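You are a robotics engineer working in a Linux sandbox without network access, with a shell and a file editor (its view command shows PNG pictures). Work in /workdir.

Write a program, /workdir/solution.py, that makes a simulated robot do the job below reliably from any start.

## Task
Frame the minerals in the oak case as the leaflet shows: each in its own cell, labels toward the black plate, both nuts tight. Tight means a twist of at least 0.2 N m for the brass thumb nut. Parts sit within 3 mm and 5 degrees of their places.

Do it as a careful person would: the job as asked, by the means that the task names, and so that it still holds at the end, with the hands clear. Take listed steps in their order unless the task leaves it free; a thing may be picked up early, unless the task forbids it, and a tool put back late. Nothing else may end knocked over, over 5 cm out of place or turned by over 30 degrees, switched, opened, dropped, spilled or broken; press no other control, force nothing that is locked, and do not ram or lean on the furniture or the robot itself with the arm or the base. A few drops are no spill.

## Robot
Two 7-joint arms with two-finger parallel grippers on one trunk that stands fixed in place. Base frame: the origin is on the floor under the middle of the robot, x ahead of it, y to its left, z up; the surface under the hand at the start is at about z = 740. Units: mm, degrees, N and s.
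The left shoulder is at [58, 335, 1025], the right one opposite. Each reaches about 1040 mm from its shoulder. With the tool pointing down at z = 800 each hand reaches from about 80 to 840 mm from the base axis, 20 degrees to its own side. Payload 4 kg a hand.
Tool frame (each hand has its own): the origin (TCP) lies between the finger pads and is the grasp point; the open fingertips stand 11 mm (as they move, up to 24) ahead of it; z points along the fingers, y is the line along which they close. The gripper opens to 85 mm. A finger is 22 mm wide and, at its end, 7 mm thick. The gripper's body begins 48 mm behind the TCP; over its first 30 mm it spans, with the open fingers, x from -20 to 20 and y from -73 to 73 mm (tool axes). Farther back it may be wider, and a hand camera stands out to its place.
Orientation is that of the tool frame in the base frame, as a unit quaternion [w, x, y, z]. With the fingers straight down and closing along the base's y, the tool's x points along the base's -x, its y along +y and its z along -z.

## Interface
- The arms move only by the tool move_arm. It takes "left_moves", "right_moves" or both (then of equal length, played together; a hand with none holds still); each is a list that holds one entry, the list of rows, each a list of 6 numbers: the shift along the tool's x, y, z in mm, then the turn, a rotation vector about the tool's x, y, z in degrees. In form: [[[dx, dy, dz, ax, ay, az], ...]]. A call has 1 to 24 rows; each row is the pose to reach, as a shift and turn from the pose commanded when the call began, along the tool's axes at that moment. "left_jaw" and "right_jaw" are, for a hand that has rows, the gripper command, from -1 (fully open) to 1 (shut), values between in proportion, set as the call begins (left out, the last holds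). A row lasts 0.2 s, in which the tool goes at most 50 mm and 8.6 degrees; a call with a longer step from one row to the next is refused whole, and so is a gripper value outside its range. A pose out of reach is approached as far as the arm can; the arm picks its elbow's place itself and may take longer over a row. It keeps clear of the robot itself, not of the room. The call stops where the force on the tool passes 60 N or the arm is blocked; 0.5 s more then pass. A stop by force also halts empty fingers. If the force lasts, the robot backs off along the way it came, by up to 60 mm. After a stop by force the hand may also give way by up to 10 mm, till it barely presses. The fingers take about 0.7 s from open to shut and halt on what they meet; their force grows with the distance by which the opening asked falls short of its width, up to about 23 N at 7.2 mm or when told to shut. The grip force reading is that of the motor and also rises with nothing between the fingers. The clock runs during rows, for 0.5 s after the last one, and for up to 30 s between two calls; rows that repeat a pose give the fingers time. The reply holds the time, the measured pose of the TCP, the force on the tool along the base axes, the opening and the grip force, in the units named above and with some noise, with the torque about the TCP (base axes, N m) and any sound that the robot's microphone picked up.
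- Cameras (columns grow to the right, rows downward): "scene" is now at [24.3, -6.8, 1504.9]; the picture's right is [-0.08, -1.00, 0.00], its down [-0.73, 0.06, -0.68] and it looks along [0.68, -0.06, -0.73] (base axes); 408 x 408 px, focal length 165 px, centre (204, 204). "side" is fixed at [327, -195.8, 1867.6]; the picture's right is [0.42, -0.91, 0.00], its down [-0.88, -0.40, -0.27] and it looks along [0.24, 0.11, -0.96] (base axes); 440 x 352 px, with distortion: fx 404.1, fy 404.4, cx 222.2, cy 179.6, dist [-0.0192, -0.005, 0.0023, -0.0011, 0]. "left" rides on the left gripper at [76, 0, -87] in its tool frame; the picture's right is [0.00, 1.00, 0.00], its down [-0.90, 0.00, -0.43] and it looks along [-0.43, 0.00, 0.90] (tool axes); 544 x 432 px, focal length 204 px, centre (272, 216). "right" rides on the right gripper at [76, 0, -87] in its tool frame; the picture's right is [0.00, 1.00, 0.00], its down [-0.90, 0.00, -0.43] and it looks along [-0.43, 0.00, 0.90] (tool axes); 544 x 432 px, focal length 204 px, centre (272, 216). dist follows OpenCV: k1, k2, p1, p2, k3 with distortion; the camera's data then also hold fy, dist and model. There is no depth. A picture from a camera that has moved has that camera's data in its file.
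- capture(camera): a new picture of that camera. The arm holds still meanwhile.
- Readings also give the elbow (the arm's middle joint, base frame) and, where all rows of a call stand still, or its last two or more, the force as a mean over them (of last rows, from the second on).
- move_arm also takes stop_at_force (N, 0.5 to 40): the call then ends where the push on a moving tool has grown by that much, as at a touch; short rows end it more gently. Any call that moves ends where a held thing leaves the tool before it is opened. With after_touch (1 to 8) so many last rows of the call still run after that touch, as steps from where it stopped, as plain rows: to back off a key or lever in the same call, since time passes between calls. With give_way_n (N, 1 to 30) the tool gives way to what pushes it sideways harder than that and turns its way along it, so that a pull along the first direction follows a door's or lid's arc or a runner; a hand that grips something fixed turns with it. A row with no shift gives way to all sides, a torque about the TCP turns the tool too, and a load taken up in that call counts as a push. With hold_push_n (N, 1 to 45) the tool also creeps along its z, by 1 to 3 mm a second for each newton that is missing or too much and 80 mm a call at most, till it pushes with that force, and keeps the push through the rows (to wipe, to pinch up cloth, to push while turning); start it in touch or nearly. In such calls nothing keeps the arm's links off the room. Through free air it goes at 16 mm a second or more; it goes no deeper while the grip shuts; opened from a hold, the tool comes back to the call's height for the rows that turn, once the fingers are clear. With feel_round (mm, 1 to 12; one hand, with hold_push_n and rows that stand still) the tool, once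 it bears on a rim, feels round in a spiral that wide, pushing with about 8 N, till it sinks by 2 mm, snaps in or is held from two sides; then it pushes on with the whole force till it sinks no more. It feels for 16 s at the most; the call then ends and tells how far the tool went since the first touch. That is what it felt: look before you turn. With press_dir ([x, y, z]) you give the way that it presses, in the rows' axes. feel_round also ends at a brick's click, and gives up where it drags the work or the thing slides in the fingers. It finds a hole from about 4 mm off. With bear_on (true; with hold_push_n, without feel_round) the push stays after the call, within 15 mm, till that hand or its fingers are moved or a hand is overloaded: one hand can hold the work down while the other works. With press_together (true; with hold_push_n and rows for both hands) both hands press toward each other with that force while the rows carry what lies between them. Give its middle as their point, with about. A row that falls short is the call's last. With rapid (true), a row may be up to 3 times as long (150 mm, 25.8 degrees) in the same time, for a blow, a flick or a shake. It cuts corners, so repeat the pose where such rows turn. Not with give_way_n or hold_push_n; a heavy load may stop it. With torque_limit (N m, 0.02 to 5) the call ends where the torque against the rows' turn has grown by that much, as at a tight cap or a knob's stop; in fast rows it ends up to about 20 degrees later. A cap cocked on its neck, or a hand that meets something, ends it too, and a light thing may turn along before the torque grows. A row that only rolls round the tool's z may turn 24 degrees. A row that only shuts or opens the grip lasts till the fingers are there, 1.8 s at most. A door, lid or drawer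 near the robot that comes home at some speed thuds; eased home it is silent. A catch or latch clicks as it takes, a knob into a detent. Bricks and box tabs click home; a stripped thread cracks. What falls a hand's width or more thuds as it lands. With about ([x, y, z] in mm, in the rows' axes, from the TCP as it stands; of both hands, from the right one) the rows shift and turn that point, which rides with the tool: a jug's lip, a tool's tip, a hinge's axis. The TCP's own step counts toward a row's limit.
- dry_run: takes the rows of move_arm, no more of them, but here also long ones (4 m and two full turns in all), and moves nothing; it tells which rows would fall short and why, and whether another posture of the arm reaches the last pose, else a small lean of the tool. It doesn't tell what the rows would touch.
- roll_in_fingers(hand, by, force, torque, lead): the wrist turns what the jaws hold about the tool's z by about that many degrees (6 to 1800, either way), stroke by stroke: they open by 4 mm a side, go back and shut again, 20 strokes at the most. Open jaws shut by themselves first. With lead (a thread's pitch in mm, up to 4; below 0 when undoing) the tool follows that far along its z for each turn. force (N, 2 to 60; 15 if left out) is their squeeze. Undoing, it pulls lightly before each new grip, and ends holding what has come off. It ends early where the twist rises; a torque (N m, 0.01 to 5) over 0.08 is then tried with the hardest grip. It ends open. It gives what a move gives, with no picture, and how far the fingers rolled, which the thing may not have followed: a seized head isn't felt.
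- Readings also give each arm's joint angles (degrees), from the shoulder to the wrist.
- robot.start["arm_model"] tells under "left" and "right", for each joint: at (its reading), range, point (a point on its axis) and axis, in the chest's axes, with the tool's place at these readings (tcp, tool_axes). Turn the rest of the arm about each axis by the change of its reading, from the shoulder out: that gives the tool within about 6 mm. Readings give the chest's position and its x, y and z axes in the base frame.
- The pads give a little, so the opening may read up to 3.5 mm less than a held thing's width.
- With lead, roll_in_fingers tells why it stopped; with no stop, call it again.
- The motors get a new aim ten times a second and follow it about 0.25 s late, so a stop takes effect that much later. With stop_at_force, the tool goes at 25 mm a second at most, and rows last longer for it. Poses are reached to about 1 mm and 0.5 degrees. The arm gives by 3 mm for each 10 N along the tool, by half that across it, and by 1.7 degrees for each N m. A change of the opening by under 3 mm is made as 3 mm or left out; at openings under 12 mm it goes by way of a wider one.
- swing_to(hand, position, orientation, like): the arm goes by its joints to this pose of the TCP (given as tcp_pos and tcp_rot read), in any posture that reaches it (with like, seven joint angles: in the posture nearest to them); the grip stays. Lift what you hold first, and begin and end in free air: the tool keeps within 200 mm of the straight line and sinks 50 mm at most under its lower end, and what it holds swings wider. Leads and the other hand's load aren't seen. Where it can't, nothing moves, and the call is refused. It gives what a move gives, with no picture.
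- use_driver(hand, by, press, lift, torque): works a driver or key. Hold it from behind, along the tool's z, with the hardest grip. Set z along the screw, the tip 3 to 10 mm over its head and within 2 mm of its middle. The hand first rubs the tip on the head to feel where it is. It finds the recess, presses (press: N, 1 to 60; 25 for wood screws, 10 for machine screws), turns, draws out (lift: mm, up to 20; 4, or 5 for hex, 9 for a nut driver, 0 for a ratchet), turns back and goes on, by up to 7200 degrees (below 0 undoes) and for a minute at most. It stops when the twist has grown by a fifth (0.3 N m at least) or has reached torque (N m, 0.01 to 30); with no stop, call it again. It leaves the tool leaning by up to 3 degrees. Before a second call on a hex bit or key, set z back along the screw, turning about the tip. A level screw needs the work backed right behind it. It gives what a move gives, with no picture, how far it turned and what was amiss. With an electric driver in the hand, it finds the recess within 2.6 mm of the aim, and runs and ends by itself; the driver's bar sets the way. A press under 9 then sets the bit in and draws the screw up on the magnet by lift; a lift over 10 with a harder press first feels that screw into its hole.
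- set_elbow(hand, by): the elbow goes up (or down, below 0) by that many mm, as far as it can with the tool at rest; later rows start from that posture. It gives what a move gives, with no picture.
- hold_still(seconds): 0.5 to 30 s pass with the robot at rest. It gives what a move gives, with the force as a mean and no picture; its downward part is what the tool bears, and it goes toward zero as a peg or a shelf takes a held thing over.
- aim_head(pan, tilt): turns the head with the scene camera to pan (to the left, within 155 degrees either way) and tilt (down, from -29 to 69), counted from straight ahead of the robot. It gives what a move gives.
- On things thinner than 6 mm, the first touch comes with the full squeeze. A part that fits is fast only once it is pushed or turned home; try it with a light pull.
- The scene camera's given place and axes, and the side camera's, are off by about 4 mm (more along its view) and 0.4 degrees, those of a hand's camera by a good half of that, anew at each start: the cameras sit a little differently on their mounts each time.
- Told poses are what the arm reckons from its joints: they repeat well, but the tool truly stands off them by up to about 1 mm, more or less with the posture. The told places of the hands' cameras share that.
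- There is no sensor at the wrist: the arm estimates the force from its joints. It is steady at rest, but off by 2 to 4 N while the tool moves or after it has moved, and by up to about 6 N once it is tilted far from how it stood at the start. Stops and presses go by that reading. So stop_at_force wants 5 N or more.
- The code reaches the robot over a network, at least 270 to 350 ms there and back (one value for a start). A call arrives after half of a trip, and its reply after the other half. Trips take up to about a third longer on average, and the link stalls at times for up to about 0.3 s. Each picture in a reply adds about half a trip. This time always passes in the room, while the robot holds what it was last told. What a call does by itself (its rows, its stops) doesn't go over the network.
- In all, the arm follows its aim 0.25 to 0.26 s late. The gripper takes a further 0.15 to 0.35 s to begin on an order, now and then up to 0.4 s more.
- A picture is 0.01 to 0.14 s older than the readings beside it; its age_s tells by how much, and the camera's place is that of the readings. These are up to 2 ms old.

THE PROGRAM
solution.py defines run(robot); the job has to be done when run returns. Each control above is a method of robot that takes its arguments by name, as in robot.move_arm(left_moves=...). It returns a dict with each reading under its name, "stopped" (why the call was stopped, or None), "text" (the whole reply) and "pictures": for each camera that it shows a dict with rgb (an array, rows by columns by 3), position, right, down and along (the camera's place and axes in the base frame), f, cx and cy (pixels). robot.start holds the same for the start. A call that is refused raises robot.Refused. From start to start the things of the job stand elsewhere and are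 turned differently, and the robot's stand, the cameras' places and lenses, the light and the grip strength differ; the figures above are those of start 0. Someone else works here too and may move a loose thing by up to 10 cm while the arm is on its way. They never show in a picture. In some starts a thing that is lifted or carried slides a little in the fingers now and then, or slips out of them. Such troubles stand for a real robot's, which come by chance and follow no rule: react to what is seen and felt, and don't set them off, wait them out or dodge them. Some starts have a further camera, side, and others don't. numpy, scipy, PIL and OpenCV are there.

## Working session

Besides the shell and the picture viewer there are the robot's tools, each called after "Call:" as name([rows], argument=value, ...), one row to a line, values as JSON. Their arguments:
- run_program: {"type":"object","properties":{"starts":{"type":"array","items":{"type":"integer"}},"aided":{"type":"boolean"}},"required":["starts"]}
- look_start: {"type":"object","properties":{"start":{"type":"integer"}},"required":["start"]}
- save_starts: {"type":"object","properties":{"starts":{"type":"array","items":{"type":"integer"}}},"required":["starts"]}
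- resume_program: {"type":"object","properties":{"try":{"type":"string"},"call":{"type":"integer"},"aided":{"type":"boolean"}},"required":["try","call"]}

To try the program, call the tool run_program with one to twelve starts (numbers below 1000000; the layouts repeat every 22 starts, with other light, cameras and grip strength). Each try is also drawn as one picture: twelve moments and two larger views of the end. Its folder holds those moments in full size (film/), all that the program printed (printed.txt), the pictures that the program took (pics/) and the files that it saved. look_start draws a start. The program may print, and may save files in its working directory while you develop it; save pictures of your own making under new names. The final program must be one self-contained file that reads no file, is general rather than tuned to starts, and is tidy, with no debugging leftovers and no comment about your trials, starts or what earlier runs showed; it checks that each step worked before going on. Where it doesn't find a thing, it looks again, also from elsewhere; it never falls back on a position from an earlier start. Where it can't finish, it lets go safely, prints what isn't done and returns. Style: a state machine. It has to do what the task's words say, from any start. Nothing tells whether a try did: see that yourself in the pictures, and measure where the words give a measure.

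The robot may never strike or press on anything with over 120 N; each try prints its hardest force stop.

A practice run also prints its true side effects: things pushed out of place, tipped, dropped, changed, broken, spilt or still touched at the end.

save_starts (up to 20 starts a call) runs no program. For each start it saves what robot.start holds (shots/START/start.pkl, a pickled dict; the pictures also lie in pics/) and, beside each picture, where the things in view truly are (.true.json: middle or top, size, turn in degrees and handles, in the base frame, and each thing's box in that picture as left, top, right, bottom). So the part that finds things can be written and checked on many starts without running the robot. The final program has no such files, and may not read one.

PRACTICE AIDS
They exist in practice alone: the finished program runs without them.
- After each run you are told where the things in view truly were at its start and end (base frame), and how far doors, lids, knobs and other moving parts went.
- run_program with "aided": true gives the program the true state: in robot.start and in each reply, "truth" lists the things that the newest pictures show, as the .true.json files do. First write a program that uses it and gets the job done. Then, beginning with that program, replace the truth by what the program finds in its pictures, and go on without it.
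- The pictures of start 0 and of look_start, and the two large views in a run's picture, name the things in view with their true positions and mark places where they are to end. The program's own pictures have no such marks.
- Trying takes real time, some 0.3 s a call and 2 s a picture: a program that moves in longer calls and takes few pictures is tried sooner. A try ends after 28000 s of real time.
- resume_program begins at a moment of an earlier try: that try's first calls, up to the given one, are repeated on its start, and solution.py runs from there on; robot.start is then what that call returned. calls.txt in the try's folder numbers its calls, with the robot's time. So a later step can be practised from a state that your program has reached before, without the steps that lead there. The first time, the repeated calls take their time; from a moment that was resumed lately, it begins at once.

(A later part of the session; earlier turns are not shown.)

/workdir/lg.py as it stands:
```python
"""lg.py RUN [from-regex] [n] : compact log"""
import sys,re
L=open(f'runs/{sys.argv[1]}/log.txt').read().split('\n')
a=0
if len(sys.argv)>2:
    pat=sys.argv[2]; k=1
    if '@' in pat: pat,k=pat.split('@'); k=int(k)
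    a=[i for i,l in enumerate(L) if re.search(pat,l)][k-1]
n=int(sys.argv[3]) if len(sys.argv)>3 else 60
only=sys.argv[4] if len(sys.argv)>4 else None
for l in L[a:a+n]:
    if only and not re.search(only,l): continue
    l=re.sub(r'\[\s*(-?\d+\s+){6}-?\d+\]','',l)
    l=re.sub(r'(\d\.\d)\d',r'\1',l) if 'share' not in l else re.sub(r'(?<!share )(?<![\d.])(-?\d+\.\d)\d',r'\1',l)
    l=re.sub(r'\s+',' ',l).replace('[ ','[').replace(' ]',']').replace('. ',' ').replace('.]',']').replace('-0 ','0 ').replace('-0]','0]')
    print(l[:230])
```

```bash
cd /workdir && cat src/g_job.py
```

```text
# ----------------------------------------------------------------------------
# The job: each state is a method that returns the next state
# ----------------------------------------------------------------------------

BOARD_TOP = 749.0            # the work board's top, till the cameras have measured it
LOOKOUTS = ((470, 110, 1020, 30), (470, 400, 1020, 30), (600, 260, 980, 25), (380, 0, 1000, 35))
LOOKOUT_SHIFTS = ((0, 0, 0), (-40, 50, -30), (40, -50, -40), (-60, -30, 20))
TRAVEL = 125.0               # how far above its grip a hand swings about
MOST_TRIES, MOST_AIMS, MOST_MISSES = 16, 3, 3
TRIALS = [(0, 0), *((1.3, turn) for turn in (90, 270, 0, 180, 45, 225, 135, 315)), *((2.8, turn) for turn in range(0, 360, 45))]
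SEATING_TWIST, TIGHT_TWIST, FIRM_TWIST = 0.1, 0.22, 0.3

# A part is fitted into the case or set aside on the board. After a fall it is rescued to the board,
# passed to the other hand, or pushed to where there is room for the fingers. A nut found on its stud is tightened.
Errand = enum.Enum("Errand", "FIT ASIDE RESCUE PASS PUSH TIGHTEN")


class Stuck(Exception):
    """The job can't go on."""


class Part:
    def __init__(self, name, kind, goal):
        self.name, self.kind = name, kind
        self.goal = goal         # its place in the case's frame
        self.pose = None         # where it was last, while it is loose
        self.seen, self.done, self.tries = False, False, 0


def parts_in_order():
    return [Part("long divider", LONG, pose(z=FLOOR)),
            *(Part("short divider", SHORT, pose(y=y, z=FLOOR, rz=90)) for y in SLOT_YS),
            *(Part(name, SPECIMEN, pose(*cell, FLOOR)) for name, cell in zip(STONES, CELLS)),
            Part("glazed front", GLAZED, pose(z=RIM)),
            *(Part("thumb nut", THUMB_NUT, pose(y=y, z=RIM + FRONT_HEIGHT)) for y in (STUD_Y, -STUD_Y))]


def identify(parts, poses, views):
    """Gives each part of one kind its pose, or None: by where it was last, and by its stone or else its turn."""
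    if parts[0].kind is SPECIMEN:
        unlike = unlike_stones(views, poses, [STONES[part.name] for part in parts])
    else:
        unlike = 0.01 * np.subtract.outer(range(len(poses)), range(len(parts)))
    stayed = np.reshape([part.pose is not None and gap(part.pose, T)[0] < 25 for T in poses for part in parts], unlike.shape)
    cost = np.minimum(unlike, 0.6) ** 2 - 0.1 * stayed
    found = {j: poses[i] for i, j in zip(*linear_sum_assignment(cost)) if cost[i, j] < 0.35}
    return [found.get(j) for j in range(len(parts))]


class Job:
    def __init__(self, robot):
        self.robot = robot
        self.arms = [Arm(robot, "right"), Arm(robot, "left")]
        self.parts = parts_in_order()
        self.board, self.case = BOARD_TOP, None
        self.surveys, self.misses = 0, 0
        self.views = []          # of the last survey
        self.bench = None        # the board's frame: where the case stood at first
        self.surroundings = []   # the leaflet, and what may be beside the board
        self.stands = []         # that the dividers came in
        self.part = self.plan = self.errand = self.arm = None
        self.seat = None         # where the part in hand goes, in the case's frame
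        self.held = None         # its pose in the tool frame
        self.aims = 0
        self.lost_at = []        # the poses at which the part was lost or looked for in vain since it was last held
        self.bad_picks = []      # the tool's poses at which a grasp has failed
        self.doubts = []

    def run(self):
        state = self.survey
        while state:
            try:
                state = state()
            except Slipped:
                print(f"The {self.part.name} slipped out of the fingers.")
                self.part.pose, self.held = self.arm.tool @ self.held, None
                state = self.recover
            except Exception as trouble:
                print("Stopped:", trouble)
                state = self.report if state == self.withdraw else self.withdraw

    # ---- Finding things ----

    def survey(self):
        """Looks over the bench with the empty hands and finds the case."""
        dx, dy, dz = LOOKOUT_SHIFTS[self.surveys % len(LOOKOUT_SHIFTS)]
        self.surveys += 1
        self.views = []
        for arm in self.arms:
            if self.held is None or arm is not self.plan.arm:
                self.use(arm)
                if arm.opening < FULLY_OPEN - 5:
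                    arm.jaws(FULLY_OPEN)
                for x, y, z, pitch in LOOKOUTS:
                    arm.swing(pose(x + dx, min(arm.sign * y + dy, LEFTMOST), z + dz, ry=-pitch) @ DOWN)
                    self.views.append(arm.look())
        if not self.lost_at and not self.search_case(self.views):
            return self.look_again("the case")
        if self.held is not None:
            return self.carry
        return self.calibrate if self.bench is None else self.find_parts

    def calibrate(self):
        """Measures the faults of the arms and their cameras on the case's rim."""
        views = list(self.views)
        for arm in self.arms[::-1]:
            self.use(arm)
            for yaw, lean in ((0, 0), (80, 0), (80, 25), (0, 30), (-80, 25), (-80, 0)):
                arm.swing(self.over_case(arm, yaw, lean))
                views.append(arm.look())
        case = calibrate(self.arms, views, CASE, self.case)
        if agreement(views, CASE, case) < 0.85:
            for arm in self.arms:
                arm.faults = 0 * LIKELY_FAULTS
            return self.look_again("the case's rim")
        self.case = self.bench = case @ pose(rz=180 * plate_faces_away(views, case))
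        self.board = case[2, 3]
        self.surroundings = [(self.bench, LEAFLET), *((self.bench, [box]) for box in BESIDE_BOARD)]
        return self.find_parts

    def find_parts(self):
        """Finds the parts that still lie loose."""
        taken = [(self.case, CASE.boxes), *self.surroundings]
        for kind, period in ((GLAZED, 180), (LONG, 180), (SHORT, 180), (SPECIMEN, 360), (THUMB_NUT, 1)):
            parts = [part for part in self.parts if part.kind is kind and not part.done]
            if not parts:
                continue
            poses = search(self.views, kind.shape, self.bench, period, len(parts), taken)
            taken += [(T, kind.shape.boxes) for T in poses]
            poses = [T for T in poses if not self.was_lost_at(T)]
            poses.sort(key=lambda T: (inv(self.case) @ T)[int(kind is SHORT), 3])
            for part, T in zip(parts, identify(parts, poses, self.views)):
                if T is not None and part.pose is None:
                    self.stands += [(T, [box]) for box in FEET.get(kind.shape, ())]
                part.seen = T is not None
                part.pose = T if part.seen else part.pose
        return self.choose

    def look_again(self, what):
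        self.misses += 1
        if self.misses > MOST_MISSES:
            raise Stuck(f"can't find {what}")
        return self.survey

    def recover(self):
        """Takes the hand away from where the part should have been, to look for it anew."""
        self.lost_at.append(self.part.pose)
        self.rise()
        return self.survey

    def seek(self):
        """Looks closely, from several sides, where the part was last, and finds how it lies."""
        part = self.part
        for last in self.lost_at[:1] + self.lost_at[1:][-1:] or [part.pose]:
            spot = last[:2, 3] + LOOKOUT_SHIFTS[self.misses][:2]
            views = self.look_round(spot)
            if part.kind is not THUMB_NUT and gap(last, self.case)[0] < 250 and self.sits_right(views):
                return self.tick_off
            found = self.find_fallen(views, spot)
            if found and norm(found[0].pose[:2, 3] - spot) > 50:
                spot = found[0].pose[:2, 3]
                found = self.find_fallen(self.look_round(spot), spot) + found
            for find in found:
                if find.share > 0.62 - 0.04 * self.misses:
                    part.pose, part.seen = find.pose, True
                    return self.choose
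        return self.look_again("the " + part.name)

    # ---- Taking a part ----

    def choose(self):
        """Picks the next part, where it goes, and the hand and grip for that."""
        part = self.part = next((part for part in self.parts if not part.done), None)
        if part is None:
            return self.withdraw
        if not part.seen:
            return self.look_again("the " + part.name) if part.pose is None else self.seek
        part.tries += 1
        if part.tries > MOST_TRIES:
            raise Stuck(f"the {part.name} won't go in")
        self.case = at_height(self.case, self.board)
        errand, plan = next((option for option in self.errands() if option[1]), (None, None))
        if plan is None:
            self.lost_at.append(part.pose)
            return self.look_again(f"a way to take the {part.name}")
        self.take_on(errand, plan)
        self.use(plan.arm)
        return self.approach if errand in (Errand.FIT, Errand.ASIDE) else self.approach_fallen

    def approach(self):
        """Looks at the part from above, and again from just over it."""
        arm, part, kind = self.arm, self.part, self.part.kind
        turn = inv(part.pose) @ self.plan.start
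        others = self.obstacles()
        arm.swing(arm.chain.within_reach(raised(self.plan.pick, TRAVEL)))
        arm.jaws(self.plan.grip.opening)
        yaw = 3 * (kind is not THUMB_NUT)
        far = arm.look()
        seen, share = best_fit([far], kind.shape, part.pose, (3, 3, 0, 0, 0, yaw), blockers=others)
        if share < 0.6:
            return self.recover
        self.plan = self.plan._replace(start=seen @ turn)
        arm.move(arm.chain.within_reach(raised(self.plan.pick, 40), LEAST_SLACK / 2), rest=2)
        near = arm.look()
        seen, share = fit([near], kind.shape, seen, (1, 1, 0, 0, 0, yaw / 4), (3, 1.5), others)
        if share < (0.75 if kind is THUMB_NUT else 0.5):
            return self.recover
        if kind is SPECIMEN and not self.recognise([far, near], seen):
            self.rise()
            return self.choose
        part.pose, self.plan = seen, self.plan._replace(start=seen @ turn)
        return self.grasp

    def approach_fallen(self):
        self.stand_off(self.plan)
        return self.push if self.errand is Errand.PUSH else self.grasp

    def push(self):
        """Feels for the floor beside a divider, and pushes the divider along just above it."""
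        arm, plan = self.arm, self.plan
        way = (plan.place - plan.start)[:2, 3]
        arm.move(raised(plan.pick, -5), step=8, stop_at_force=6)
        if arm.tool[2, 3] < plan.pick[2, 3] + 3:
            arm.move(raised(arm.tool, 1.2), rest=1)
            arm.move(pose(*way + PUSH_GAP * unit(way)) @ arm.tool, step=20, stop_at_force=8)
        self.rise()
        self.part.pose, self.lost_at = plan.place, []
        return self.seek

    def grasp(self):
        """Goes down on the part and shuts the fingers."""
        arm, plan = self.arm, self.plan
        if not self.take_hold(plan, min(8.2, 0.5 + plan.grip.width / 3)):
            return self.recover
        missed = (inv(arm.tool) @ plan.pick)[:3, 3]
        self.hold(pose(missed[0], 0, missed[2]) @ inv(plan.grip.hand))
        self.lost_at, self.aims, self.misses = [], 0, 0
        return self.tighten if self.errand is Errand.TIGHTEN else self.lift

    def lift(self):
        """Lifts the part clear, and away from the leaflet. A dark tile is measured first, while the bare board is behind it."""
        if self.part.kind is SPECIMEN and self.errand is Errand.FIT:
            self.see_part((4, 2, 1.5))
        self.arm.move(raised(self.arm.tool, 24), step=5)
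        x, y, _ = apply(inv(self.bench), self.plan.start[:3, 3])
        if x > 160 and abs(y) < 200 and self.errand is Errand.FIT:
            self.arm.move(pose(*-30 * self.bench[:2, 0], 5) @ self.arm.tool, step=10, stop_at_force=8)
        return self.carry

    def carry(self):
        """Takes the part over everything to where the camera sees its place past it."""
        self.use(self.plan.arm)
        arm, reach = self.arm, self.arm.chain.within_reach
        if self.sag(arm.tool) > 0:
            arm.move(reach(raised(arm.tool, self.sag(arm.tool)), LEAST_SLACK / 2), step=15)
        target = self.over_seat(self.part.kind.guides[0] + 45 if self.errand is Errand.FIT else 0)
        target = reach(raised(target, max(0, self.sag(target))), LEAST_SLACK)
        headroom = max(0, *map(self.sag, way_between(arm.tool, target)))
        if not arm.chain.can_go(arm.tool, target):
            headroom += 50 + (self.errand not in (Errand.FIT, Errand.ASIDE)) * np.abs(self.load()).max() / 2
        if headroom > 8:
            arm.move(reach(raised(arm.tool, headroom)))
            arm.go(reach(raised(target, headroom)))
        if not arm.stopped:
            arm.move(target, step=25, rest=2)
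        if max(gap(arm.tool, target)) > 25:
            below = raised(arm.tool @ self.held, self.sag(arm.tool) - CARRY_HEIGHT)
            self.take_on(Errand.RESCUE, self.plan._replace(place=below))
        return {Errand.FIT: self.align, Errand.PASS: self.hand_over}.get(self.errand, self.set_aside)

    def hand_over(self):
        """The other hand takes a divider, which is held upright by its edges, by its faces."""
        giver, taker = sorted(self.arms, key=lambda arm: arm is not self.arm)
        in_the_way = (giver.tool, hand_boxes(self.plan.grip.opening) + [[-8], [8]])
        plan = self.plan_rescue([taker], giver.tool @ self.held, [in_the_way])
        if plan:
            self.stand_off(plan)
        if plan and self.take_hold(plan, DIVIDER_HEIGHT):
            self.hold(None)
            giver.jaws(giver.opening + 14)
            taker.jaws(0)
            giver.move(backed(giver.tool, 2 * STAND_OFF), step=15)
            self.arm = taker
            self.take_on(Errand.RESCUE, plan)
            self.hold(inv(plan.grip.hand))
        else:
            self.take_on(Errand.RESCUE, self.plan_back())
        return self.carry

    # ---- Putting a part in ----

    def align(self):
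        """Measures the case and the part in the fingers, and sets the one just over the other."""
        kind = self.part.kind
        if not self.see_both():
            return self.look_again("the case")
        if self.has_slid():
            return self.give_up_grip
        target = self.over_seat(kind.guides[0] + 5)
        self.arm.move(target, step=15, rest=2, stop_at_force=15)
        if gap(self.arm.tool, target)[0] > 5:
            return self.draw_out
        if kind is GLAZED:
            self.see_part()
        else:
            self.see_both(close=True)
        if self.has_slid():
            return self.give_up_grip
        return self.set_in if kind is SPECIMEN else self.start_nut if kind is THUMB_NUT else self.insert

    def insert(self):
        """Works a divider into its slots, or the front over the studs, and lowers it onto its seat."""
< truncated lines 313-413 >
...self.take_on(Errand.ASIDE, self.plan_back())
            with contextlib.suppress(Slipped):
                self.carry()
                self.set_aside()
            self.release()
        if self.arm:
            self.rise()
        self.use(None)
        return self.report

    def report(self):
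        left = [part.name for part in self.parts if not part.done]
        faults = self.doubts + ["Not done: " + ", ".join(left)] * bool(left)
        print("\n".join(faults) or "The case is filled and closed, and both nuts are tight.")

    # ---- Planning ----

    def other_parts(self):
        return [(self.case @ part.goal if part.done else part.pose, part.kind.shape.boxes + part.kind.shape.panes)
                for part in self.parts if part is not self.part and part.pose is not None]

    def obstacles(self):
        """Everything but the part in hand."""
        return [(self.case, CASE.boxes), *self.surroundings, *self.stands, *self.other_parts()]

    def was_lost_at(self, T):
        return any(gap(T, other)[0] < 5 for other in self.lost_at)

    def errands(self):
        """What may be done with the part, the best first, each with its plan or None."""
        part, start = self.part, self.part.pose
        if lean_of(start) < 6 and abs(start[2, 3] - self.board) < 2.5 and not self.was_lost_at(start):
            part.pose = pose(*start[:2, 3], self.board, rz=yaw_of(start))
            yield Errand.FIT, self.plan_to_case(part.pose)
            yield Errand.ASIDE, self.plan_aside()
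        on_stud = at_height(self.case @ part.goal, start[2, 3])
        if part.kind is THUMB_NUT and lean_of(start) < 15 and gap(start, on_stud)[0] < 4:
            yield Errand.TIGHTEN, self.plan_to_case(on_stud)
        plan = self.plan_rescue(self.arms, start)
        yield Errand.PASS if plan and holds_edgewise(plan.grip) else Errand.RESCUE, plan
        if part.kind.shape in FEET:
            yield Errand.PUSH, push_plan(self.arms, part.kind, start, self.bench, self.obstacles())

    def take_on(self, errand, plan):
        self.errand, self.plan = errand, plan
        self.seat = inv(self.case) @ plan.place

    def plan_to_case(self, start):
        kind = self.part.kind
        grips = kind.grips[:1] if kind is THUMB_NUT else kind.grips
        return best_plan(self.arms, kind, grips, start, self.case @ self.part.goal, self.board, self.obstacles())

    def plan_aside(self):
        """The best way to a free spot from which the part can be taken to the case."""
        kind, obstacles, options = self.part.kind, self.obstacles(), []
        for place in free_places(kind.shape, [0], self.bench, obstacles, 25 if kind is THUMB_NUT else 14):
            second = self.plan_to_case(place)
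            first = second and best_plan(self.arms, kind, kind.grips, self.part.pose, place, self.board, obstacles)
            if first:
                detour = gap(first.start, place)[0] + gap(place, second.place)[0]
                options.append(first._replace(cost=first.cost + second.cost + detour / 200))
        return next(iter(easiest_first(options)), None)

    def plan_rescue(self, arms, start, in_the_way=()):
        """A way to take a part that lies any way up to the board, or else to the other hand."""
        kind, obstacles = self.part.kind, self.obstacles()
        picks = (plan for plan in rescue_picks(arms, kind, start, self.bench, [*obstacles, *in_the_way])
                 if all(max(gap(plan.pick, bad)) > 12 for bad in self.bad_picks))
        plans = (to_meeting(plan, self.board) if holds_edgewise(plan.grip) else to_free_place(plan, kind, self.bench, obstacles)
                 for plan in itertools.islice(picks, 30))
        return next(filter(None, plans), None)

    def plan_back(self):
        """A way to set the held part down: on a free spot, or where it was taken."""
        plan = self.plan
        free = not holds_edgewise(plan.grip) and to_free_place(plan, self.part.kind, self.bench, self.obstacles())
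        return free or plan._replace(place=plan.start @ plan.grip.tilt)

    def over_case(self, arm, yaw, lean):
        """A pose that looks down on the case, leaning toward the shoulder as much more as the arm needs."""
        axis = np.cross(self.case[:3, 3] - arm.chain.shoulder, Z)
        upright = pose(*self.case[:3, 3], rz=wrap(yaw_of(self.case), 180) + yaw) @ pose(-45, 0, RIM + 115) @ DOWN
        for more in range(0, 45, 3):
            tool = about(apply(self.case, RIM * Z), axis / norm(axis) * (lean + more)) @ upright
            if arm.chain.slack(tool) > 20 and arm.chain.posture(tool) is not None:
                break
        return tool

    def over_seat(self, height):
        """The tool's pose that holds the part so high over its seat."""
        return raised(self.case @ self.seat, height) @ inv(self.held)

    def load(self):
        """The held part's corners in the tool frame."""
        return apply(self.held, self.part.kind.shape.corners())

    def sag(self, tool):
        """How much higher the tool has to be for the hand and the held part to pass over everything."""
        return self.board + CARRY_HEIGHT - apply(tool, np.r_[self.load(), hand_points(self.plan.grip.width)])[:, 2].min()

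    def heights(self):
        """How high the held part's marks stand over their seats."""
        return apply(inv(self.case @ self.seat) @ self.arm.tool @ self.held, self.part.kind.marks)[:, 2]

    def has_slid(self):
        """Whether a divider's ends are far from where the grasp left them."""
        kind = self.part.kind
        return kind.shape in FEET and np.abs(apply(self.plan.grip.hand @ self.held, kind.marks) - kind.marks).max() > 6

    # ---- Moving ----

    def use(self, arm):
        """Takes the other hand out of this one's way."""
        for other in self.arms:
            rest = pose(*RESTS[other.side]) @ DOWN
            if other is not arm and gap(other.tool, rest)[0] > 10:
                other.swing(rest)
        self.arm = arm

    def rise(self):
        """Goes straight up to where the hand may swing."""
        arm = self.arm
        lack = self.board + TRAVEL + 35 - arm.tool[2, 3]
        if lack > 60:
            arm.move(raised(arm.tool, 30), step=8)
            lack -= 30
        if lack > 0:
            arm.move(arm.chain.within_reach(raised(arm.tool, lack)), rest=2)

    def stand_off(self, plan):
        """Brings the hand from above to where it points at the part."""
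        arm, start = plan.arm, backed(plan.pick, STAND_OFF)
        arm.swing(arm.chain.within_reach(at_height(start, max(start[2, 3] + 40, self.board + TRAVEL + 50))))
        arm.jaws(plan.grip.opening)
        arm.move(start, step=15, rest=2)

    def take_hold(self, plan, excess):
        """Goes in and shuts the fingers. Unless they find the part's width, or up to that much more, it lets go and draws back."""
        arm, width, start = plan.arm, plan.grip.width, plan.arm.tool
        arm.move(plan.pick, step=8, rest=1, stop_at_force=10)
        if gap(arm.tool, plan.pick)[0] < 4.5:
            arm.jaws(0)
            if -0.5 - width / 3 < arm.opening - width < excess:
                return True
            arm.jaws(plan.grip.opening)
        self.bad_picks.append(plan.pick)
        arm.move(start, step=8)
        return False

    def hold(self, held):
        """Notes how the part lies in the fingers, or with None that they are about to let go."""
        self.held = held
        self.arm.gripped = None if held is None else self.plan.grip.width

    def feel_past(self, guide, trials):
        """Tries the part on a guide, farther and farther round the aim, till it sinks past it."""
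        kind = self.part.kind
        for radius, turn in TRIALS[:trials]:
            offset = pose(*apply(pose(rz=turn), radius * X))
            aim = self.case @ offset @ inv(self.case) @ self.over_seat(guide + 4)
            self.arm.settle(aim, apply(self.held, kind.marks), kind.aim)
            self.arm.move(raised(self.arm.tool, -12), step=1.5, stop_at_force=5)
            if self.heights().mean() < guide - kind.sinks:
                self.seat = offset @ self.seat
                return True
            self.arm.move(raised(aim, 2), step=3)
        return False

    def lower(self):
        """Lowers the part gently, levelling it while its end still shows. Tells whether it got down to its seat."""
        if self.heights().mean() > 28:
            self.arm.move(self.over_seat(23), step=3, stop_at_force=6)
            self.see_part()
        for near_enough in (2.5, 5.0, 9.0):
            self.arm.move(self.over_seat(-1.5), step=3, stop_at_force=6)
            if self.heights().mean() < near_enough:
                return True
            self.wiggle(0.8, 1)
        return False

    def work_in(self, guide):
        """Wiggles the part down past a guide. Where it catches it tips in the fingers, so both ends are watched."""
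        for size in (0.8, 1.3):
            self.wiggle(size, self.heights().max() - guide + 3.5)
            self.see_part()
            before = self.heights()
            if before.max() < guide - self.part.kind.sinks:
                return True
            self.arm.move(raised(self.arm.tool, -3), step=3, stop_at_force=6, rest=1)
            self.see_part()
            both_sank = (before - self.heights()).min() > 1.5
            if self.heights().max() < guide - (1 if both_sank else 3.5):
                return True
            if np.ptp(self.heights()) > 12:
                break
        return False

    def wiggle(self, size, depth):
        shares = np.arange(1, 25) / 24
        steps = [pose(*size * np.array([1.5 * np.sin(3 * a), 1.2 * np.sin(2 * a)]), -depth * share, rz=size * 0.5 * np.sin(a))
                 for share, a in zip(shares, 2 * np.pi * shares)]
        self.arm.play([six(self.held @ step @ inv(self.held)) for step in steps])

    # ---- Measuring ----

    def landmark(self):
        """What shows where the case is, and its height in the case's frame."""
        closed = any(part.done and part.kind is GLAZED for part in self.parts)
        return (FRONT, RIM) if closed else (CASE, 0.0)

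    def look_round(self, spot):
        """Views of a spot on the board from several sides, by the nearer hand."""
        self.use(min(self.arms, key=lambda arm: norm(spot - arm.chain.shoulder[:2])))
        arm, views = self.arm, []
        ahead = spot - arm.chain.shoulder[:2]
        arm.jaws(FULLY_OPEN)
        for turn, back, pitch in ((-85, 110, 25), (-25, 170, 25), (0, 10, 0), (25, 170, 25), (85, 110, 25)):
            bearing = np.degrees(np.arctan2(ahead[1], ahead[0])) + turn
            tool = arm.chain.within_reach(pose(*spot, self.board, rz=bearing) @ pose(-back, 0, 160, ry=-pitch) @ DOWN)
            arm.swing(drawn_clear(arm, tool, self.surroundings))
            views.append(arm.look())
        return views

    def find_fallen(self, views, spot):
        """Where the views show the part near the spot, the clearest find first."""
        part, found = self.part, []
        for merit, share, T, shape in locate(views, part.kind.tumbled, np.r_[spot, self.board], self.bench, self.obstacles()):
            if share > 0.5 and inside(apply(T, shape.lattice((0.2, 0.5, 0.8))), self.other_parts(), 5).mean() < 0.6:
                if part.kind is SPECIMEN and shows_stone(views, T, STONES[part.name]):
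                    merit *= 1.3
                found.append(Find(merit, share, stood_up(T) if shape in FEET else T, shape))
        return sorted(found, key=lambda find: -find.merit)

    def recognise(self, views, tile):
        """Puts right which specimen a tile is and where its label lies. Tells whether both were as thought."""
        loose = [part for part in self.parts if part.kind is SPECIMEN and not part.done]
        turn = label_turn(views, tile)
        tile = tile @ pose(rz=turn)
        owner = loose[unlike_stones(views, [tile], [STONES[part.name] for part in loose]).argmin()]
        self.part.pose, self.part.seen = owner.pose, owner.seen
        owner.pose, owner.seen = tile, True
        return owner is self.part and turn == 0

    def search_case(self, views):
        """Finds the case anywhere on the bench; each view is asked by itself, as the cameras may still be off."""
        shape, height = self.landmark()
        (_, T), = guesses(views, shape, self.board + height, 180, 1)
        T, _ = fit(views, shape, T, (3, 3, 0, 0, 0, 3))
        if np.median([fit([view], shape, T, (4, 4, 4, 0, 0, 3), (8, 5, 3, 1.5))[1] for view in views]) < 0.72:
            return False
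        before = 0.0 if self.case is None else yaw_of(self.case)
        self.case = pose(*T[:2, 3], self.board, rz=before + wrap(yaw_of(T) - before, 180))
        return True

    def refit_case(self, views, blockers, spread=(1.5, 1.5, 0.4, 0, 0, 0.4), reaches=(5, 3, 1.5)):
        shape, height = self.landmark()
        seen, share = fit(views, shape, at_height(self.case, self.board + height), spread, reaches, blockers)
        if share > 0.55:
            self.case = raised(seen, -height)
        return share > 0.55

    def see_part(self, reaches=(8, 5, 3, 1.5)):
        """Measures how the part lies in the fingers. A short divider may have tipped far, and the heavy front any way."""
        view, kind = self.arm.look(), self.part.kind
        pads = apply(inv(self.held), (fingertip(self.plan.grip.width) - 6) * Z)
        refine = functools.partial(fit, [view], kind.shape, blockers=self.obstacles(), centre=pads)
        start, tips = view.tool @ self.held, (0, 3, -3) if kind is GLAZED else (0,)
        if kind is SHORT:
            start, _ = refine(start, (0, 0, 0, 20, 0, 0), (24, 12))
        seen, share = best_of([refine(start @ about(pads, (x, y, 0)), kind.play, reaches) for x in tips for y in tips])
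        if share > 0.3:
            self.held = inv(view.tool) @ seen
        return view

    def see_both(self, close=False):
        """Measures the case, and the held part if it shows against it, in one picture. Tells whether the case is there."""
        view = self.arm.look() if self.part.kind is SPECIMEN else self.see_part()
        blockers = [(view.tool @ self.held, self.part.kind.shape.boxes)]
        if close:
            return self.refit_case([view], blockers, (1, 1, 0.4, 0, 0, 0.3), (3, 1.5))
        return self.refit_case([view], blockers)

    def sits_right(self, views):
        """Whether the views show the part in its place."""
        kind = self.part.kind
        if kind is not GLAZED:
            self.refit_case(views, [])
        seat = self.case @ self.part.goal
        shape, turn = LABEL if kind is SPECIMEN else kind.shape, kind is not THUMB_NUT
        seen, share = fit(views, shape, seat, (1.5, 1.5, 1, turn, turn, 2 * turn), blockers=self.obstacles())
        return share > 0.55 and np.abs(apply(inv(seat) @ seen, kind.marks) - kind.marks).max() < 3.5


def run(robot):
    Job(robot).run()
```

```bash
cd /workdir && sed -n 310,416p src/g_job.py; python lg.py 048_start328 'draw_out' 1; grep -n "draw_out" runs/048_start328/log.txt runs/048_start318/log.txt | cut -c1-120
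```

```text
    def insert(self):
        """Works a divider into its slots, or the front over the studs, and lowers it onto its seat."""
        kind = self.part.kind
        self.arm.settle(self.over_seat(kind.guides[0] + 2), apply(self.held, kind.marks), kind.aim)
        return self.release if self.work_in(kind.guides[0]) and self.lower() else self.draw_out

    def set_in(self):
        """Feels a specimen past the rim and the dividers, down to the floor of its cell."""
        if all(self.feel_past(guide, 5) for guide in SPECIMEN.guides):
            self.arm.move(self.over_seat(-1.5), step=3, stop_at_force=6)
            if self.heights().mean() < 6:
                return self.release
        return self.draw_out

    def start_nut(self):
        """Feels the nut onto the tip of its stud."""
        return self.tighten if self.feel_past(THUMB_NUT.guides[0], len(TRIALS)) else self.draw_out

    def tighten(self):
        """Runs the nut down till the twist rises, and tightens it. One that binds too soon is turned back."""
        arm, turned = self.arm, 0.0
        least = 0.7 * 360 * (self.heights().mean() - 2) / PITCH
        self.part.pose = arm.tool @ self.held
        self.hold(None)
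        for _ in range(12):
            rolled, seated = arm.roll(1800, SEATING_TWIST)
            more, tight = arm.roll(90, TIGHT_TWIST) if seated else (0.0, False)
            turned += rolled + more
            if arm.stopped or turned > least + 3600:
                break
        if seated and turned >= least:
            if not tight:
                self.doubts.append("The fingers slid round a thumb nut, so it may not be tight.")
            arm.roll(150, FIRM_TWIST)
            self.rise()
            return self.tick_off
        for _ in range(seated * int(turned / 360 + 1)):
            arm.roll(-360, 2 * FIRM_TWIST)
        arm.jaws(self.plan.grip.opening)
        return self.recover

    def draw_out(self):
        """Lifts a part that didn't go in. One that may have shifted unseen is set down to be taken afresh."""
        kind = self.part.kind
        self.aims += 1
        if kind is SPECIMEN or kind is THUMB_NUT:
            self.arm.move(raised(self.arm.tool, self.sag(self.arm.tool) + 5), step=5)
        else:
            self.arm.move(self.over_seat(self.heights().max()), step=3)
            self.arm.move(self.over_seat(kind.guides[0] + 10), step=4)
        if kind is SPECIMEN or kind is THUMB_NUT or self.aims >= MOST_AIMS:
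            self.take_on(Errand.ASIDE, self.plan_back())
        return self.carry

    def give_up_grip(self):
        """Takes a divider that has slid to the board. A slide looks like a tip, so half of the tip is taken for true."""
        self.held = way_between(inv(self.plan.grip.hand), self.held)[4]
        self.arm.move(raised(self.arm.tool, 20), step=4)
        self.take_on(Errand.ASIDE, self.plan_back())
        return self.carry

    def set_aside(self):
        """Sets the part down on the board."""
        for _ in range(2):
            self.arm.move(self.over_seat(-2), step=4, stop_at_force=6)
            if self.arm.tool[2, 3] < self.over_seat(3)[2, 3]:
                break
        return self.release

    def release(self):
        arm, part = self.arm, self.part
        self.hold(None)
        arm.jaws(arm.opening + 8)
        if self.errand is Errand.FIT:
            return self.verify
        arm.jaws(self.plan.grip.opening + 6)
        arm.move(backed(arm.tool, STAND_OFF), step=6)
        self.rise()
        part.pose = self.plan.place
        return self.survey if self.errand is Errand.RESCUE else self.choose

    def verify(self):
        """Checks from above that the part sits in its place."""
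        arm = self.arm
        self.rise()
        for shift in (0, -30):
            arm.move(pose(shift) @ arm.tool, rest=2)
            if self.sits_right([arm.look()]):
                return self.tick_off
        self.part.pose = self.case @ self.part.goal
        return self.recover

    def tick_off(self):
        self.part.done = True
        self.lost_at, self.bad_picks, self.misses = [], [], 0
        return self.choose

    # ---- Ending ----

    def withdraw(self):
        """Puts back what a hand still holds, and takes both hands away."""
        if self.held is not None:
            self.take_on(Errand.ASIDE, self.plan_back())
            with contextlib.suppress(Slipped):
                self.carry()
                self.set_aside()
draw_out jasper [1401s]
runs/048_start328/log.txt:439:draw_out jasper [1401s]
runs/048_start328/log.txt:440:  #315 draw_out l 697.8 [527.9 117.3 871.8] [-0.   0.1  5.4] F [ 1.4  0.7 -1.5] w 23.8 21.
runs/048_start328/log.txt:497:draw_out jasper [1587s]
runs/048_start328/log.txt:498:  #360 draw_out l 789.5 [528.2 117.6 872.3] [0.2 0.3 5.2] F [-0.1  0.3 -2.3] w 23.8 22.0 [
runs/048_start318/log.txt:620:draw_out malachite [2533s]
runs/048_start318/log.txt:621:  #471 draw_out l 1402.9 [618.   12.  872.3] [-0.1 -0.6  7.2] F [-0.7  2.1  0.8] w 24.5 41
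runs/048_start318/log.txt:711:draw_out rose quartz [2811s]
runs/048_start318/log.txt:712:  #537 draw_out l 1535.2 [624.6 -49.5 872.3] [0.1 0.5 9.1] F [0.3 1.2 1.2] w 20.5 41.8 [ 3
runs/048_start318/log.txt:919:draw_out obsidian [3362s]
runs/048_start318/log.txt:920:  #684 draw_out l 1822.3 [563.9 -58.2 873.3] [-0.  -0.2  6.8] F [0.5 1.7 1. ] w 22.0 41.1 
```

```bash
cd /workdir && python lg.py 048_start328 'choose.*jasper|approach jasper' 62; echo; python lg.py 048_start318 'approach malachite' 62
```

```text
approach jasper [1274s]
 #282 swing<approach l 637.4 [569.4 254.9 908.9] [-0.2 -0.2 3.9] F [0.7 -0.5 0] w 28.4 0.1 
 #283 jaws<approach l 639.6 [569.4 254.9 908.8] [-0.2 -0.1 3.8] F [0.7 -0.7 0] w 38.5 0.0 
 pic75 best TILE share 0.79 n 123 d [0.1 -0.0 0 0 0 0.2] at [565.8 254.5 749.2 3.9]
 #285 approach l 642.0 [569.9 254.1 823.3] [-0.1 0.2 3.8] F [0.9 1.1 1.4] w 38.5 0.0 
 pic76 approach TILE share 0.91 n 64 d [-0.1 -0.2 0 0 0 -0.2] at [565.7 254.3 749.2 3.7]
grasp jasper [1287s]
 #287 take_hold<grasp l 645.2 [570.2 253.9 783.3] [-0.1 0.2 3.3] F [-0.6 0.3 0.6] w 38.5 0.1 
 #288 jaws<take_hold<grasp l 647.4 [570.2 253.9 783.2] [-0.1 0.2 3.3] F [-0.6 0.4 0.8] w 23.8 21.6 
lift jasper [1295s]
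 pic77 see_part TILE share 0.97 n 32 d [-0.1 0.2 -0.0 0.0 0.0 0.3] inhand [-0.5 0.2 -0.0 0.0 0.0 0.3] seat [53.5 132.6 -6.2 0.1 0.0 -1.7] TRUE tilt 0 foot -6 yaw 0
 #290 lift l 649.7 [570 254 807.4] [-0.1 0.1 3.3] F [-1.2 -0.1 -2.4] w 23.8 21.7 
carry jasper [1301s]
 #291 carry l 651.4 [569.7 254.1 866.8] [-0.1 0.2 3.3] F [-0.6 0.5 -1.8] w 23.8 21.6 
 #292 carry l 653.8 [530 116.6 873.4] [-0.1 0.2 5] F [0 1.6 0.7] w 23.8 21.4 
align jasper [1310s]
 pic78 refit_case CASE share 0.98 n 462 d [0.2 -0.0 -0.2 0 0 0.0] at [565.1 27.9 749 5.6]
 #294 align l 657.1 [530.3 117.1 835.4] [0 -0.2 5.5] F [0.4 -0.5 1.8] w 23.8 21.6 
 pic79 refit_case CASE share 0.87 n 315 d [-0.0 0.0 0.0 0 0 -0.0] at [565.1 27.9 749.2 5.6]
set_in jasper [1320s]
 #296 settle<feel_past<<genexpr> l 660.0 [529.6 116.8 832.8] [-0.5 0.2 5] F [-0.2 -0.1 1.1] w 23.8 21.6 
 #297 feel_past<<genexpr><set_in l 662.4 [529.2 117.2 820.9] [-0.5 0.2 5] F [-0.6 -0.7 0.6] w 23.8 21.5 
 #298 settle<feel_past<<genexpr> l 664.9 [529.9 117.1 815.7] [-0.1 -0.2 5.2] F [-1.1 -1.2 0.7] w 23.8 21.5 
 #299 feel_past<<genexpr><set_in l 666.9 [530.6 116.8 813.1] [-0.1 -0.2 5] F [-1 -0.2 1.3] w 23.8 21.7 stopped in row 6 (left hand): TOUCH 
 #300 feel_past<<genexpr><set_in l 668.1 [528.9 117.6 817.4] [-0.1 0.2 5] F [-0.4 0.7 -1.6] w 23.8 21.2 
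 #301 settle<feel_past<<genexpr> l 670.5 [529.9 117.7 814.8] [0.3 0.2 5.3] F [0.5 0.5 1.6] w 23.8 21.4 
 #302 feel_past<<genexpr><set_in l 672.3 [529.9 117.8 813.2] [0.2 0 5.3] F [0.3 0.9 2.5] w 23.8 22.1 stopped in row 5 (left hand): TOUCH 
 #303 feel_past<<genexpr><set_in l 673.5 [529.5 117.8 817.7] [0 0 5.2] F [0.7 -2.3 -0.9] w 23.8 21.5 
 #304 settle<feel_past<<genexpr> l 675.9 [529.7 116.6 815] [0 0 5.5] F [-1.2 0.2 1.8] w 23.8 21.7 
 #305 settle<feel_past<<genexpr> l 678.3 [529.8 116.1 815] [0 0.3 5.3] F [-0.2 -0.8 1.3] w 23.8 21.9 
 #306 feel_past<<genexpr><set_in l 680.2 [529.8 115.9 813.1] [0 0.3 5.4] F [0.2 0.1 2.5] w 23.8 21.6 stopped in row 5 (left hand): TOUCH 
 #307 feel_past<<genexpr><set_in l 681.4 [529.6 116 817.2] [-0.1 0.3 5.3] F [1.2 -0.2 -0.5] w 23.8 21.5 
 #308 settle<feel_past<<genexpr> l 683.8 [530.9 116.9 815.4] [-0.1 -0.2 5] F [0.6 -0.6 1.4] w 23.8 22.3 
 #309 feel_past<<genexpr><set_in l 685.7 [531.5 116.8 812.9] [0 -0.5 5] F [0 -0.1 2.1] w 23.8 22.2 stopped in row 5 (left hand): TOUCH 
 #310 feel_past<<genexpr><set_in l 686.9 [530.5 117.1 817.2] [0 0 5.2] F [0.4 -0.6 -0.4] w 23.8 22.2 
 #311 settle<feel_past<<genexpr> l 689.3 [528.9 116.8 815.1] [-0.5 0.3 5.4] F [-0.2 0.2 1.7] w 23.8 22.3 
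 #312 settle<feel_past<<genexpr> l 691.7 [528.3 117.2 815.1] [0.1 0.1 4.9] F [-0.3 -0.3 0.8] w 23.8 21.7 
 #313 feel_past<<genexpr><set_in l 693.5 [528.9 116.9 813.2] [0 0 4.9] F [-0.3 -0.1 2.3] w 23.8 22.1 stopped in row 5 (left hand): TOUCH 
 #314 feel_past<<genexpr><set_in l 694.7 [527.6 117 817.1] [0.1 0.1 5.4] F [0 -0.9 -1.1] w 23.8 21.6 
draw_out jasper [1401s]
 #315 draw_out l 697.8 [527.9 117.3 871.8] [0 0.1 5.4] F [1.4 0.7 -1.5] w 23.8 21.8 
 PLAN jasper left aside ASIDE w 23/38 cost 1.9 tip [4 0 10.5] pitch 0 tilt 0 lean 0>0 to [15 210 0 0 0 0] yaw pick 4 put 6 slack 213 217
carry jasper [1409s]
 #316 carry l 702.1 [564.2 237.9 865.3] [-0.1 0.2 5] F [0 0.5 0] w 23.8 22.0 
set_aside jasper [1416s]
 #317 set_aside l 707.5 [564.3 238 784.8] [-0.1 -0.2 5] F [-0.5 1.3 2.7] w 23.8 21.6 stopped in row 22 (left hand): TOUCH 
release jasper [1426s]
 #318 jaws<release l 709.7 [564.3 238.1 784.8] [-0.1 -0.2 5] F [-0.5 1.4 2.4] w 32.4 0.1 
 #319 jaws<release l 712.0 [564.3 238.1 784.8] [-0.1 -0.2 5.5] F [-0.8 1.6 2.3] w 44.3 0.1 
 #320 release l 714.8 [564.5 238.5 840.4] [-0.1 -0.3 5.5] F [-0.9 -0.5 -2.6] w 44.3 0.1 
 #321 rise<release l 716.4 [563.9 238.4 870.7] [-0.1 -0.3 5.5] F [0.4 0.1 -0.9] w 44.3 0.0 
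 #322 rise<release l 718.0 [564.7 238.3 907.6] [-0.1 -0.2 5.5] F [-0.5 0.7 -1.8] w 44.3 0.1 
choose jasper [1438s]
 PLAN jasper left aside FIT w 23/38 cost -0.2 tip [4 0 10.5] pitch 0 tilt 0 lean 0>0 to [-31 93 6 0 0 0] yaw pick 6 put 6 slack 217 211
approach jasper [1438s]
 #323 swing<approach l 719.1 [563.5 238.3 908.6] [-0.1 -0.2 5.5] F [0.2 1.2 -1.8] w 44.3 0.0 
 #324 jaws<approach l 721.1 [563.4 239.3 908.8] [-0.1 -0.2 5.5] F [0.3 0.7 -1.5] w 38.5 0.0 
 pic80 best TILE share 0.65 n 123 d [6.5 0.0 0 0 0 2.8] at [565.9 239.2 749.2 8.4]
 #326 approach l 723.5 [569.4 238.4 823.5] [0 0.5 8.5] F [-0.2 0 1.9] w 38.5 0.0 
 pic81 approach TILE share 0.77 n 66 d [-0.3 -0.1 0 0 0 -0.3] at [565.6 239.0 749.2 8.0]
grasp jasper [1446s]
 #328 take_hold<grasp l 726.6 [569.7 239 783.3] [0 0.1 8] F [0 0.7 2.9] w 38.5 0.1 

approach malachite [2470s]
 #451 swing<approach l 1362.5 [662 366 908.9] [-0.2 0.1 9.5] F [-0.1 1.1 1] w 31.2 0.0 
 #452 jaws<approach l 1364.7 [662.1 365.5 908.8] [-0.2 0.1 9.5] F [-0.2 1.1 1] w 38.0 0.0 
 pic123 best TILE share 0.91 n 123 d [-0.4 -0.5 0 0 0 0.1] at [657.8 364.4 748.6 9.5]
 #454 approach l 1367.2 [662.5 365.2 823.3] [0.2 0.1 9.4] F [-0.4 1.9 1.6] w 38.0 0.0 
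 pic124 approach TILE share 0.90 n 61 d [-0.2 0.4 0 0 0 -0.1] at [657.5 364.7 748.6 9.4]
grasp malachite [2480s]
 #456 take_hold<grasp l 1370.3 [661.2 365.2 783.2] [-0.1 0.2 9.4] F [-0.5 1.6 1.5] w 38.0 0.0 
 #457 jaws<take_hold<grasp l 1372.6 [661.2 365.2 783.8] [-0.2 0.2 9.4] F [-0.4 2.1 1.4] w 24.5 42.5 
lift malachite [2486s]
 pic125 see_part TILE share 0.94 n 32 d [-0.2 -0.3 -0.0 0 0.1 0] inhand [0.4 -0.3 -0.3 0 0.1 0] seat [87.8 344.4 -6.1 -0.2 0.1 2.1] TRUE tilt 0 foot -6 yaw -1
 #459 lift l 1375.0 [661.4 364.5 808.2] [-0.2 0.1 9.4] F [-2.1 1 0.6] w 24.5 42.2 
carry malachite [2492s]
 #460 carry l 1376.6 [661.7 364.4 866.5] [-0.2 0.2 9.4] F [0.5 1.3 0.5] w 24.5 41.8 
 #461 carry l 1380.8 [616.8 12.3 873.3] [0.3 -0.5 7.1] F [-0.8 2.9 1.3] w 24.5 41.9 
align malachite [2501s]
 pic126 refit_case CASE share 0.98 n 411 d [-0.2 -0.1 0.1 0 0 -0.0] at [579.7 38.3 748.8 7.3]
 #463 align l 1384.2 [617.9 11.6 834.9] [0.2 0 7.1] F [0.1 1.5 2.1] w 24.5 42.1 
 pic127 refit_case CASE share 0.98 n 362 d [0.0 0.0 -0.0 0 0 0.0] at [579.8 38.4 748.6 7.3]
set_in malachite [2509s]
 #465 settle<feel_past<<genexpr> l 1387.2 [618.1 11.7 834] [-0.3 0 7.7] F [0.1 2.2 0.8] w 24.5 41.8 
 #466 settle<feel_past<<genexpr> l 1389.6 [618.1 11.6 833.4] [0.2 0 7.2] F [-0.6 1.5 1.3] w 24.5 41.2 
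 #467 feel_past<<genexpr><set_in l 1392.0 [618.2 11.7 821.5] [0.2 0 7.2] F [0 1.6 2.4] w 24.5 42.5 
 #468 settle<feel_past<<genexpr> l 1394.4 [618.1 11.8 816.1] [-0.3 0 7.3] F [0 1.7 2.6] w 24.5 42.1 
 #469 feel_past<<genexpr><set_in l 1397.1 [618.1 11.7 804.2] [-0.3 0 7.3] F [0.1 1.8 1.6] w 24.5 41.5 
 #470 set_in l 1399.1 [618.3 12.2 798] [0 -0.5 7.2] F [-0.3 2 2.1] w 24.5 41.8 stopped in row 5 (left hand): TOUCH 
draw_out malachite [2533s]
 #471 draw_out l 1402.9 [618 12 872.3] [-0.1 -0.6 7.2] F [-0.7 2.1 0.8] w 24.5 41.8 
 PLAN malachite left aside ASIDE w 23/38 cost 2.9 tip [4 0 10.5] pitch 0 tilt 0 lean 0>0 to [120 315 0 0 0 0] yaw pick 9 put 7 slack 130 129
carry malachite [2542s]
 #472 carry l 1409.1 [662 366.1 867.4] [0.3 0 7.3] F [0.4 1.5 2.1] w 24.5 41.6 
set_aside malachite [2552s]
 #473 set_aside l 1414.4 [662.4 367.7 792.2] [-0.3 0 7.3] F [-1.1 1.7 2.6] w 24.5 42.0 stopped in row 22 (left hand): TOUCH 
 #474 set_aside l 1415.8 [662.4 366.8 791.8] [-0.1 -0.2 7.3] F [-0.7 2.3 2.1] w 24.5 41.8 stopped in row 3 (left hand): TOUCH 
release malachite [2563s]
 #475 jaws<release l 1418.0 [662.4 366.6 791.8] [0.5 -0.2 7.3] F [-0.2 1.9 1.9] w 32.8 0.2 
 #476 jaws<release l 1420.3 [662.4 366.6 791.8] [0.5 -0.2 7.3] F [-0.2 1.9 1.9] w 44.0 0.1 
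 #477 release l 1423.2 [662.2 366.6 847.3] [0.5 -0.2 7.3] F [0.5 1.7 1.3] w 44.0 0.0 
 #478 rise<release l 1424.8 [661.7 366.5 877.4] [0.5 -0.2 7.3] F [0 2.5 1.1] w 44.0 0.0 
 #479 rise<release l 1426.5 [661.8 366.5 908.6] [0.5 -0.2 7.3] F [-0.8 0.8 1.5] w 44.0 0.1 
choose malachite [2576s]
 PLAN malachite left aside FIT w 23/38 cost -0.1 tip [4 0 10.5] pitch 0 tilt 0 lean 0>0 to [31 -31 6 0 0 0] yaw pick 7 put 7 slack 129 86
approach malachite [2576s]
 #480 swing<approach l 1427.6 [663.1 366.7 908.7] [-0.1 -0.3 7.3] F [0 0.7 1.7] w 44.0 0.1 
 #481 jaws<approach l 1429.6 [662.9 366.6 908.5] [-0.1 -0.2 7.3] F [0 0.7 1.7] w 38.0 0.0 
 pic128 best TILE share 0.92 n 123 d [0.5 -0.2 0 0 0 -0.5] at [658.9 365.9 748.6 6.8]
 #483 approach l 1432.0 [662.5 366.1 823.8] [0.3 0.3 6.8] F [0.3 1.2 2.6] w 38.0 0.0 
 pic129 approach TILE share 0.89 n 65 d [-0.2 0.1 0 0 0 -0.0] at [658.6 366.1 748.6 6.8]
grasp malachite [2583s]
 #485 take_hold<grasp l 1435.2 [662.5 365.5 783.7] [-0.1 0.5 6.8] F [0.3 1.9 3.4] w 38.0 0.1 
 #486 jaws<take_hold<grasp l 1437.6 [662.8 365.7 784.2] [-0.1 0 6.8] F [0 1.4 4.4] w 24.5 41.6 
lift malachite [2591s]
 pic130 see_part TILE share 0.97 n 32 d [-0.4 -0.3 -0.0 -0.0 0.1 -0.4] inhand [-0.1 -0.3 -0.7 -0.0 0.1 -0.4] seat [88.8 345.2 -6.2 -0.1 0.0 -0.8] TRUE tilt 0 foot -6 yaw 0
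 #488 lift l 1440.0 [663.6 365.9 808.4] [-0.1 0.1 6.8] F [0.2 1.1 0.4] w 24.5 42.1 
carry malachite [2597s]
 #489 carry l 1441.7 [663.2 365.8 867.1] [-0.1 0.1 6.8] F [-0.1 1.9 0.3] w 24.5 41.4 
 #490 carry l 1445.9 [618.1 11.9 875.3] [0 -0.5 7.8] F [-0.3 1.3 1.4] w 24.5 41.8 
align malachite [2610s]
 pic131 refit_case CASE share 0.98 n 413 d [0.0 0.0 -0.2 0 0 0.0] at [579.8 38.5 748.4 7.3]
 #492 align l 1449.3 [618.4 12.3 835.4] [0 0.1 7.8] F [-0.1 0.8 1.8] w 24.5 42.0 
 pic132 refit_case CASE share 0.97 n 360 d [0 -0.3 0.0 0 0 0] at [579.9 38.2 748.7 7.3]
set_in malachite [2618s]
```

```bash
cd /workdir && python build.py final && cp solution.py old/final_049.py && grep -n -i -E "truth|open\(|pickle|imwrite|\.save|start [0-9]|trial|debug|TODO|sleep|hold_still|print\(" solution.py; sed -n 1,60p solution.py; python -m pyflakes solution.py 2>&1 | head
```

```text
undefined set() {'start'} unused set() set()
2072 lines
1374:TRIALS = [(0, 0), *((1.3, turn) for turn in (90, 270, 0, 180, 45, 225, 135, 315)), *((2.8, turn) for turn in range(0, 360, 45))]
1439:                print(f"The {self.part.name} slipped out of the fingers.")
1443:                print("Stopped:", trouble)
1691:        return self.tighten if self.feel_past(THUMB_NUT.guides[0], len(TRIALS)) else self.draw_out
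1790:        print("\n".join(faults) or "The case is filled and closed, and both nuts are tight.")
1931:    def feel_past(self, guide, trials):
1934:        for radius, turn in TRIALS[:trials]:
"""Frames eight minerals in an oak case, in the leaflet's order: the long divider, the three short
ones, the specimens, the glazed front and the two thumb nuts.

Things are found by fitting edge models to the pictures of the hand cameras. The class Job is
a state machine, which takes each part through

    choose > approach > grasp > lift > carry > align > insert or set_in > release > verify > tick_off
                                                     > start_nut > tighten > tick_off

A part that doesn't go in is drawn out and aimed anew. One that has been moved or has slipped is
looked for again (recover, survey, seek), and first set upright on the board if it has tumbled.
When nothing helps, withdraw puts down what is held, and report tells what isn't done.
"""

import contextlib
import copy
import enum
import functools
import itertools
from collections import namedtuple

import cv2
import numpy as np
from scipy.ndimage import distance_transform_edt
from scipy.optimize import linear_sum_assignment
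from scipy.spatial.distance import cdist
from scipy.spatial.transform import Rotation

# ----------------------------------------------------------------------------
# Poses: 4 x 4 matrices, mm and degrees
# ----------------------------------------------------------------------------

X, Y, Z = np.eye(3)
inv = np.linalg.inv
norm = np.linalg.norm


def pose(x=0.0, y=0.0, z=0.0, rx=0.0, ry=0.0, rz=0.0):
    """A shift and a rotation vector as a matrix."""
    T = np.eye(4)
    T[:3, :3] = Rotation.from_rotvec([rx, ry, rz], degrees=True).as_matrix()
    T[:3, 3] = x, y, z
    return T


def six(T):
    """The inverse of pose()."""
    return np.r_[T[:3, 3], Rotation.from_matrix(T[:3, :3]).as_rotvec(degrees=True)]


def apply(T, points):
    return np.asarray(points, float) @ T[:3, :3].T + T[:3, 3]


def unit(vectors):
    return vectors / (norm(vectors, axis=-1, keepdims=True) + 1e-12)


def yaw_of(T):
    return np.degrees(np.arctan2(T[1, 0], T[0, 0]))
python3.13: No module named pyflakes
```

```bash
cd /workdir && sed -i 's/\bTRIALS\b/PROBES/g; s/def feel_past(self, guide, trials)/def feel_past(self, guide, probes)/; s/PROBES\[:trials\]/PROBES[:probes]/' src/g_job.py && python build.py final && cp solution.py old/final_049.py && grep -n -i -E "trial|probes" solution.py; awk 'length>135' solution.py | wc -l; md5sum solution.py
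```

```text
undefined set() {'start'} unused set() set()
2072 lines
1374:PROBES = [(0, 0), *((1.3, turn) for turn in (90, 270, 0, 180, 45, 225, 135, 315)), *((2.8, turn) for turn in range(0, 360, 45))]
1691:        return self.tighten if self.feel_past(THUMB_NUT.guides[0], len(PROBES)) else self.draw_out
1931:    def feel_past(self, guide, probes):
1934:        for radius, turn in PROBES[:probes]:
4
35075eb8bc65f09fbba4b93517941f0b  solution.py
```

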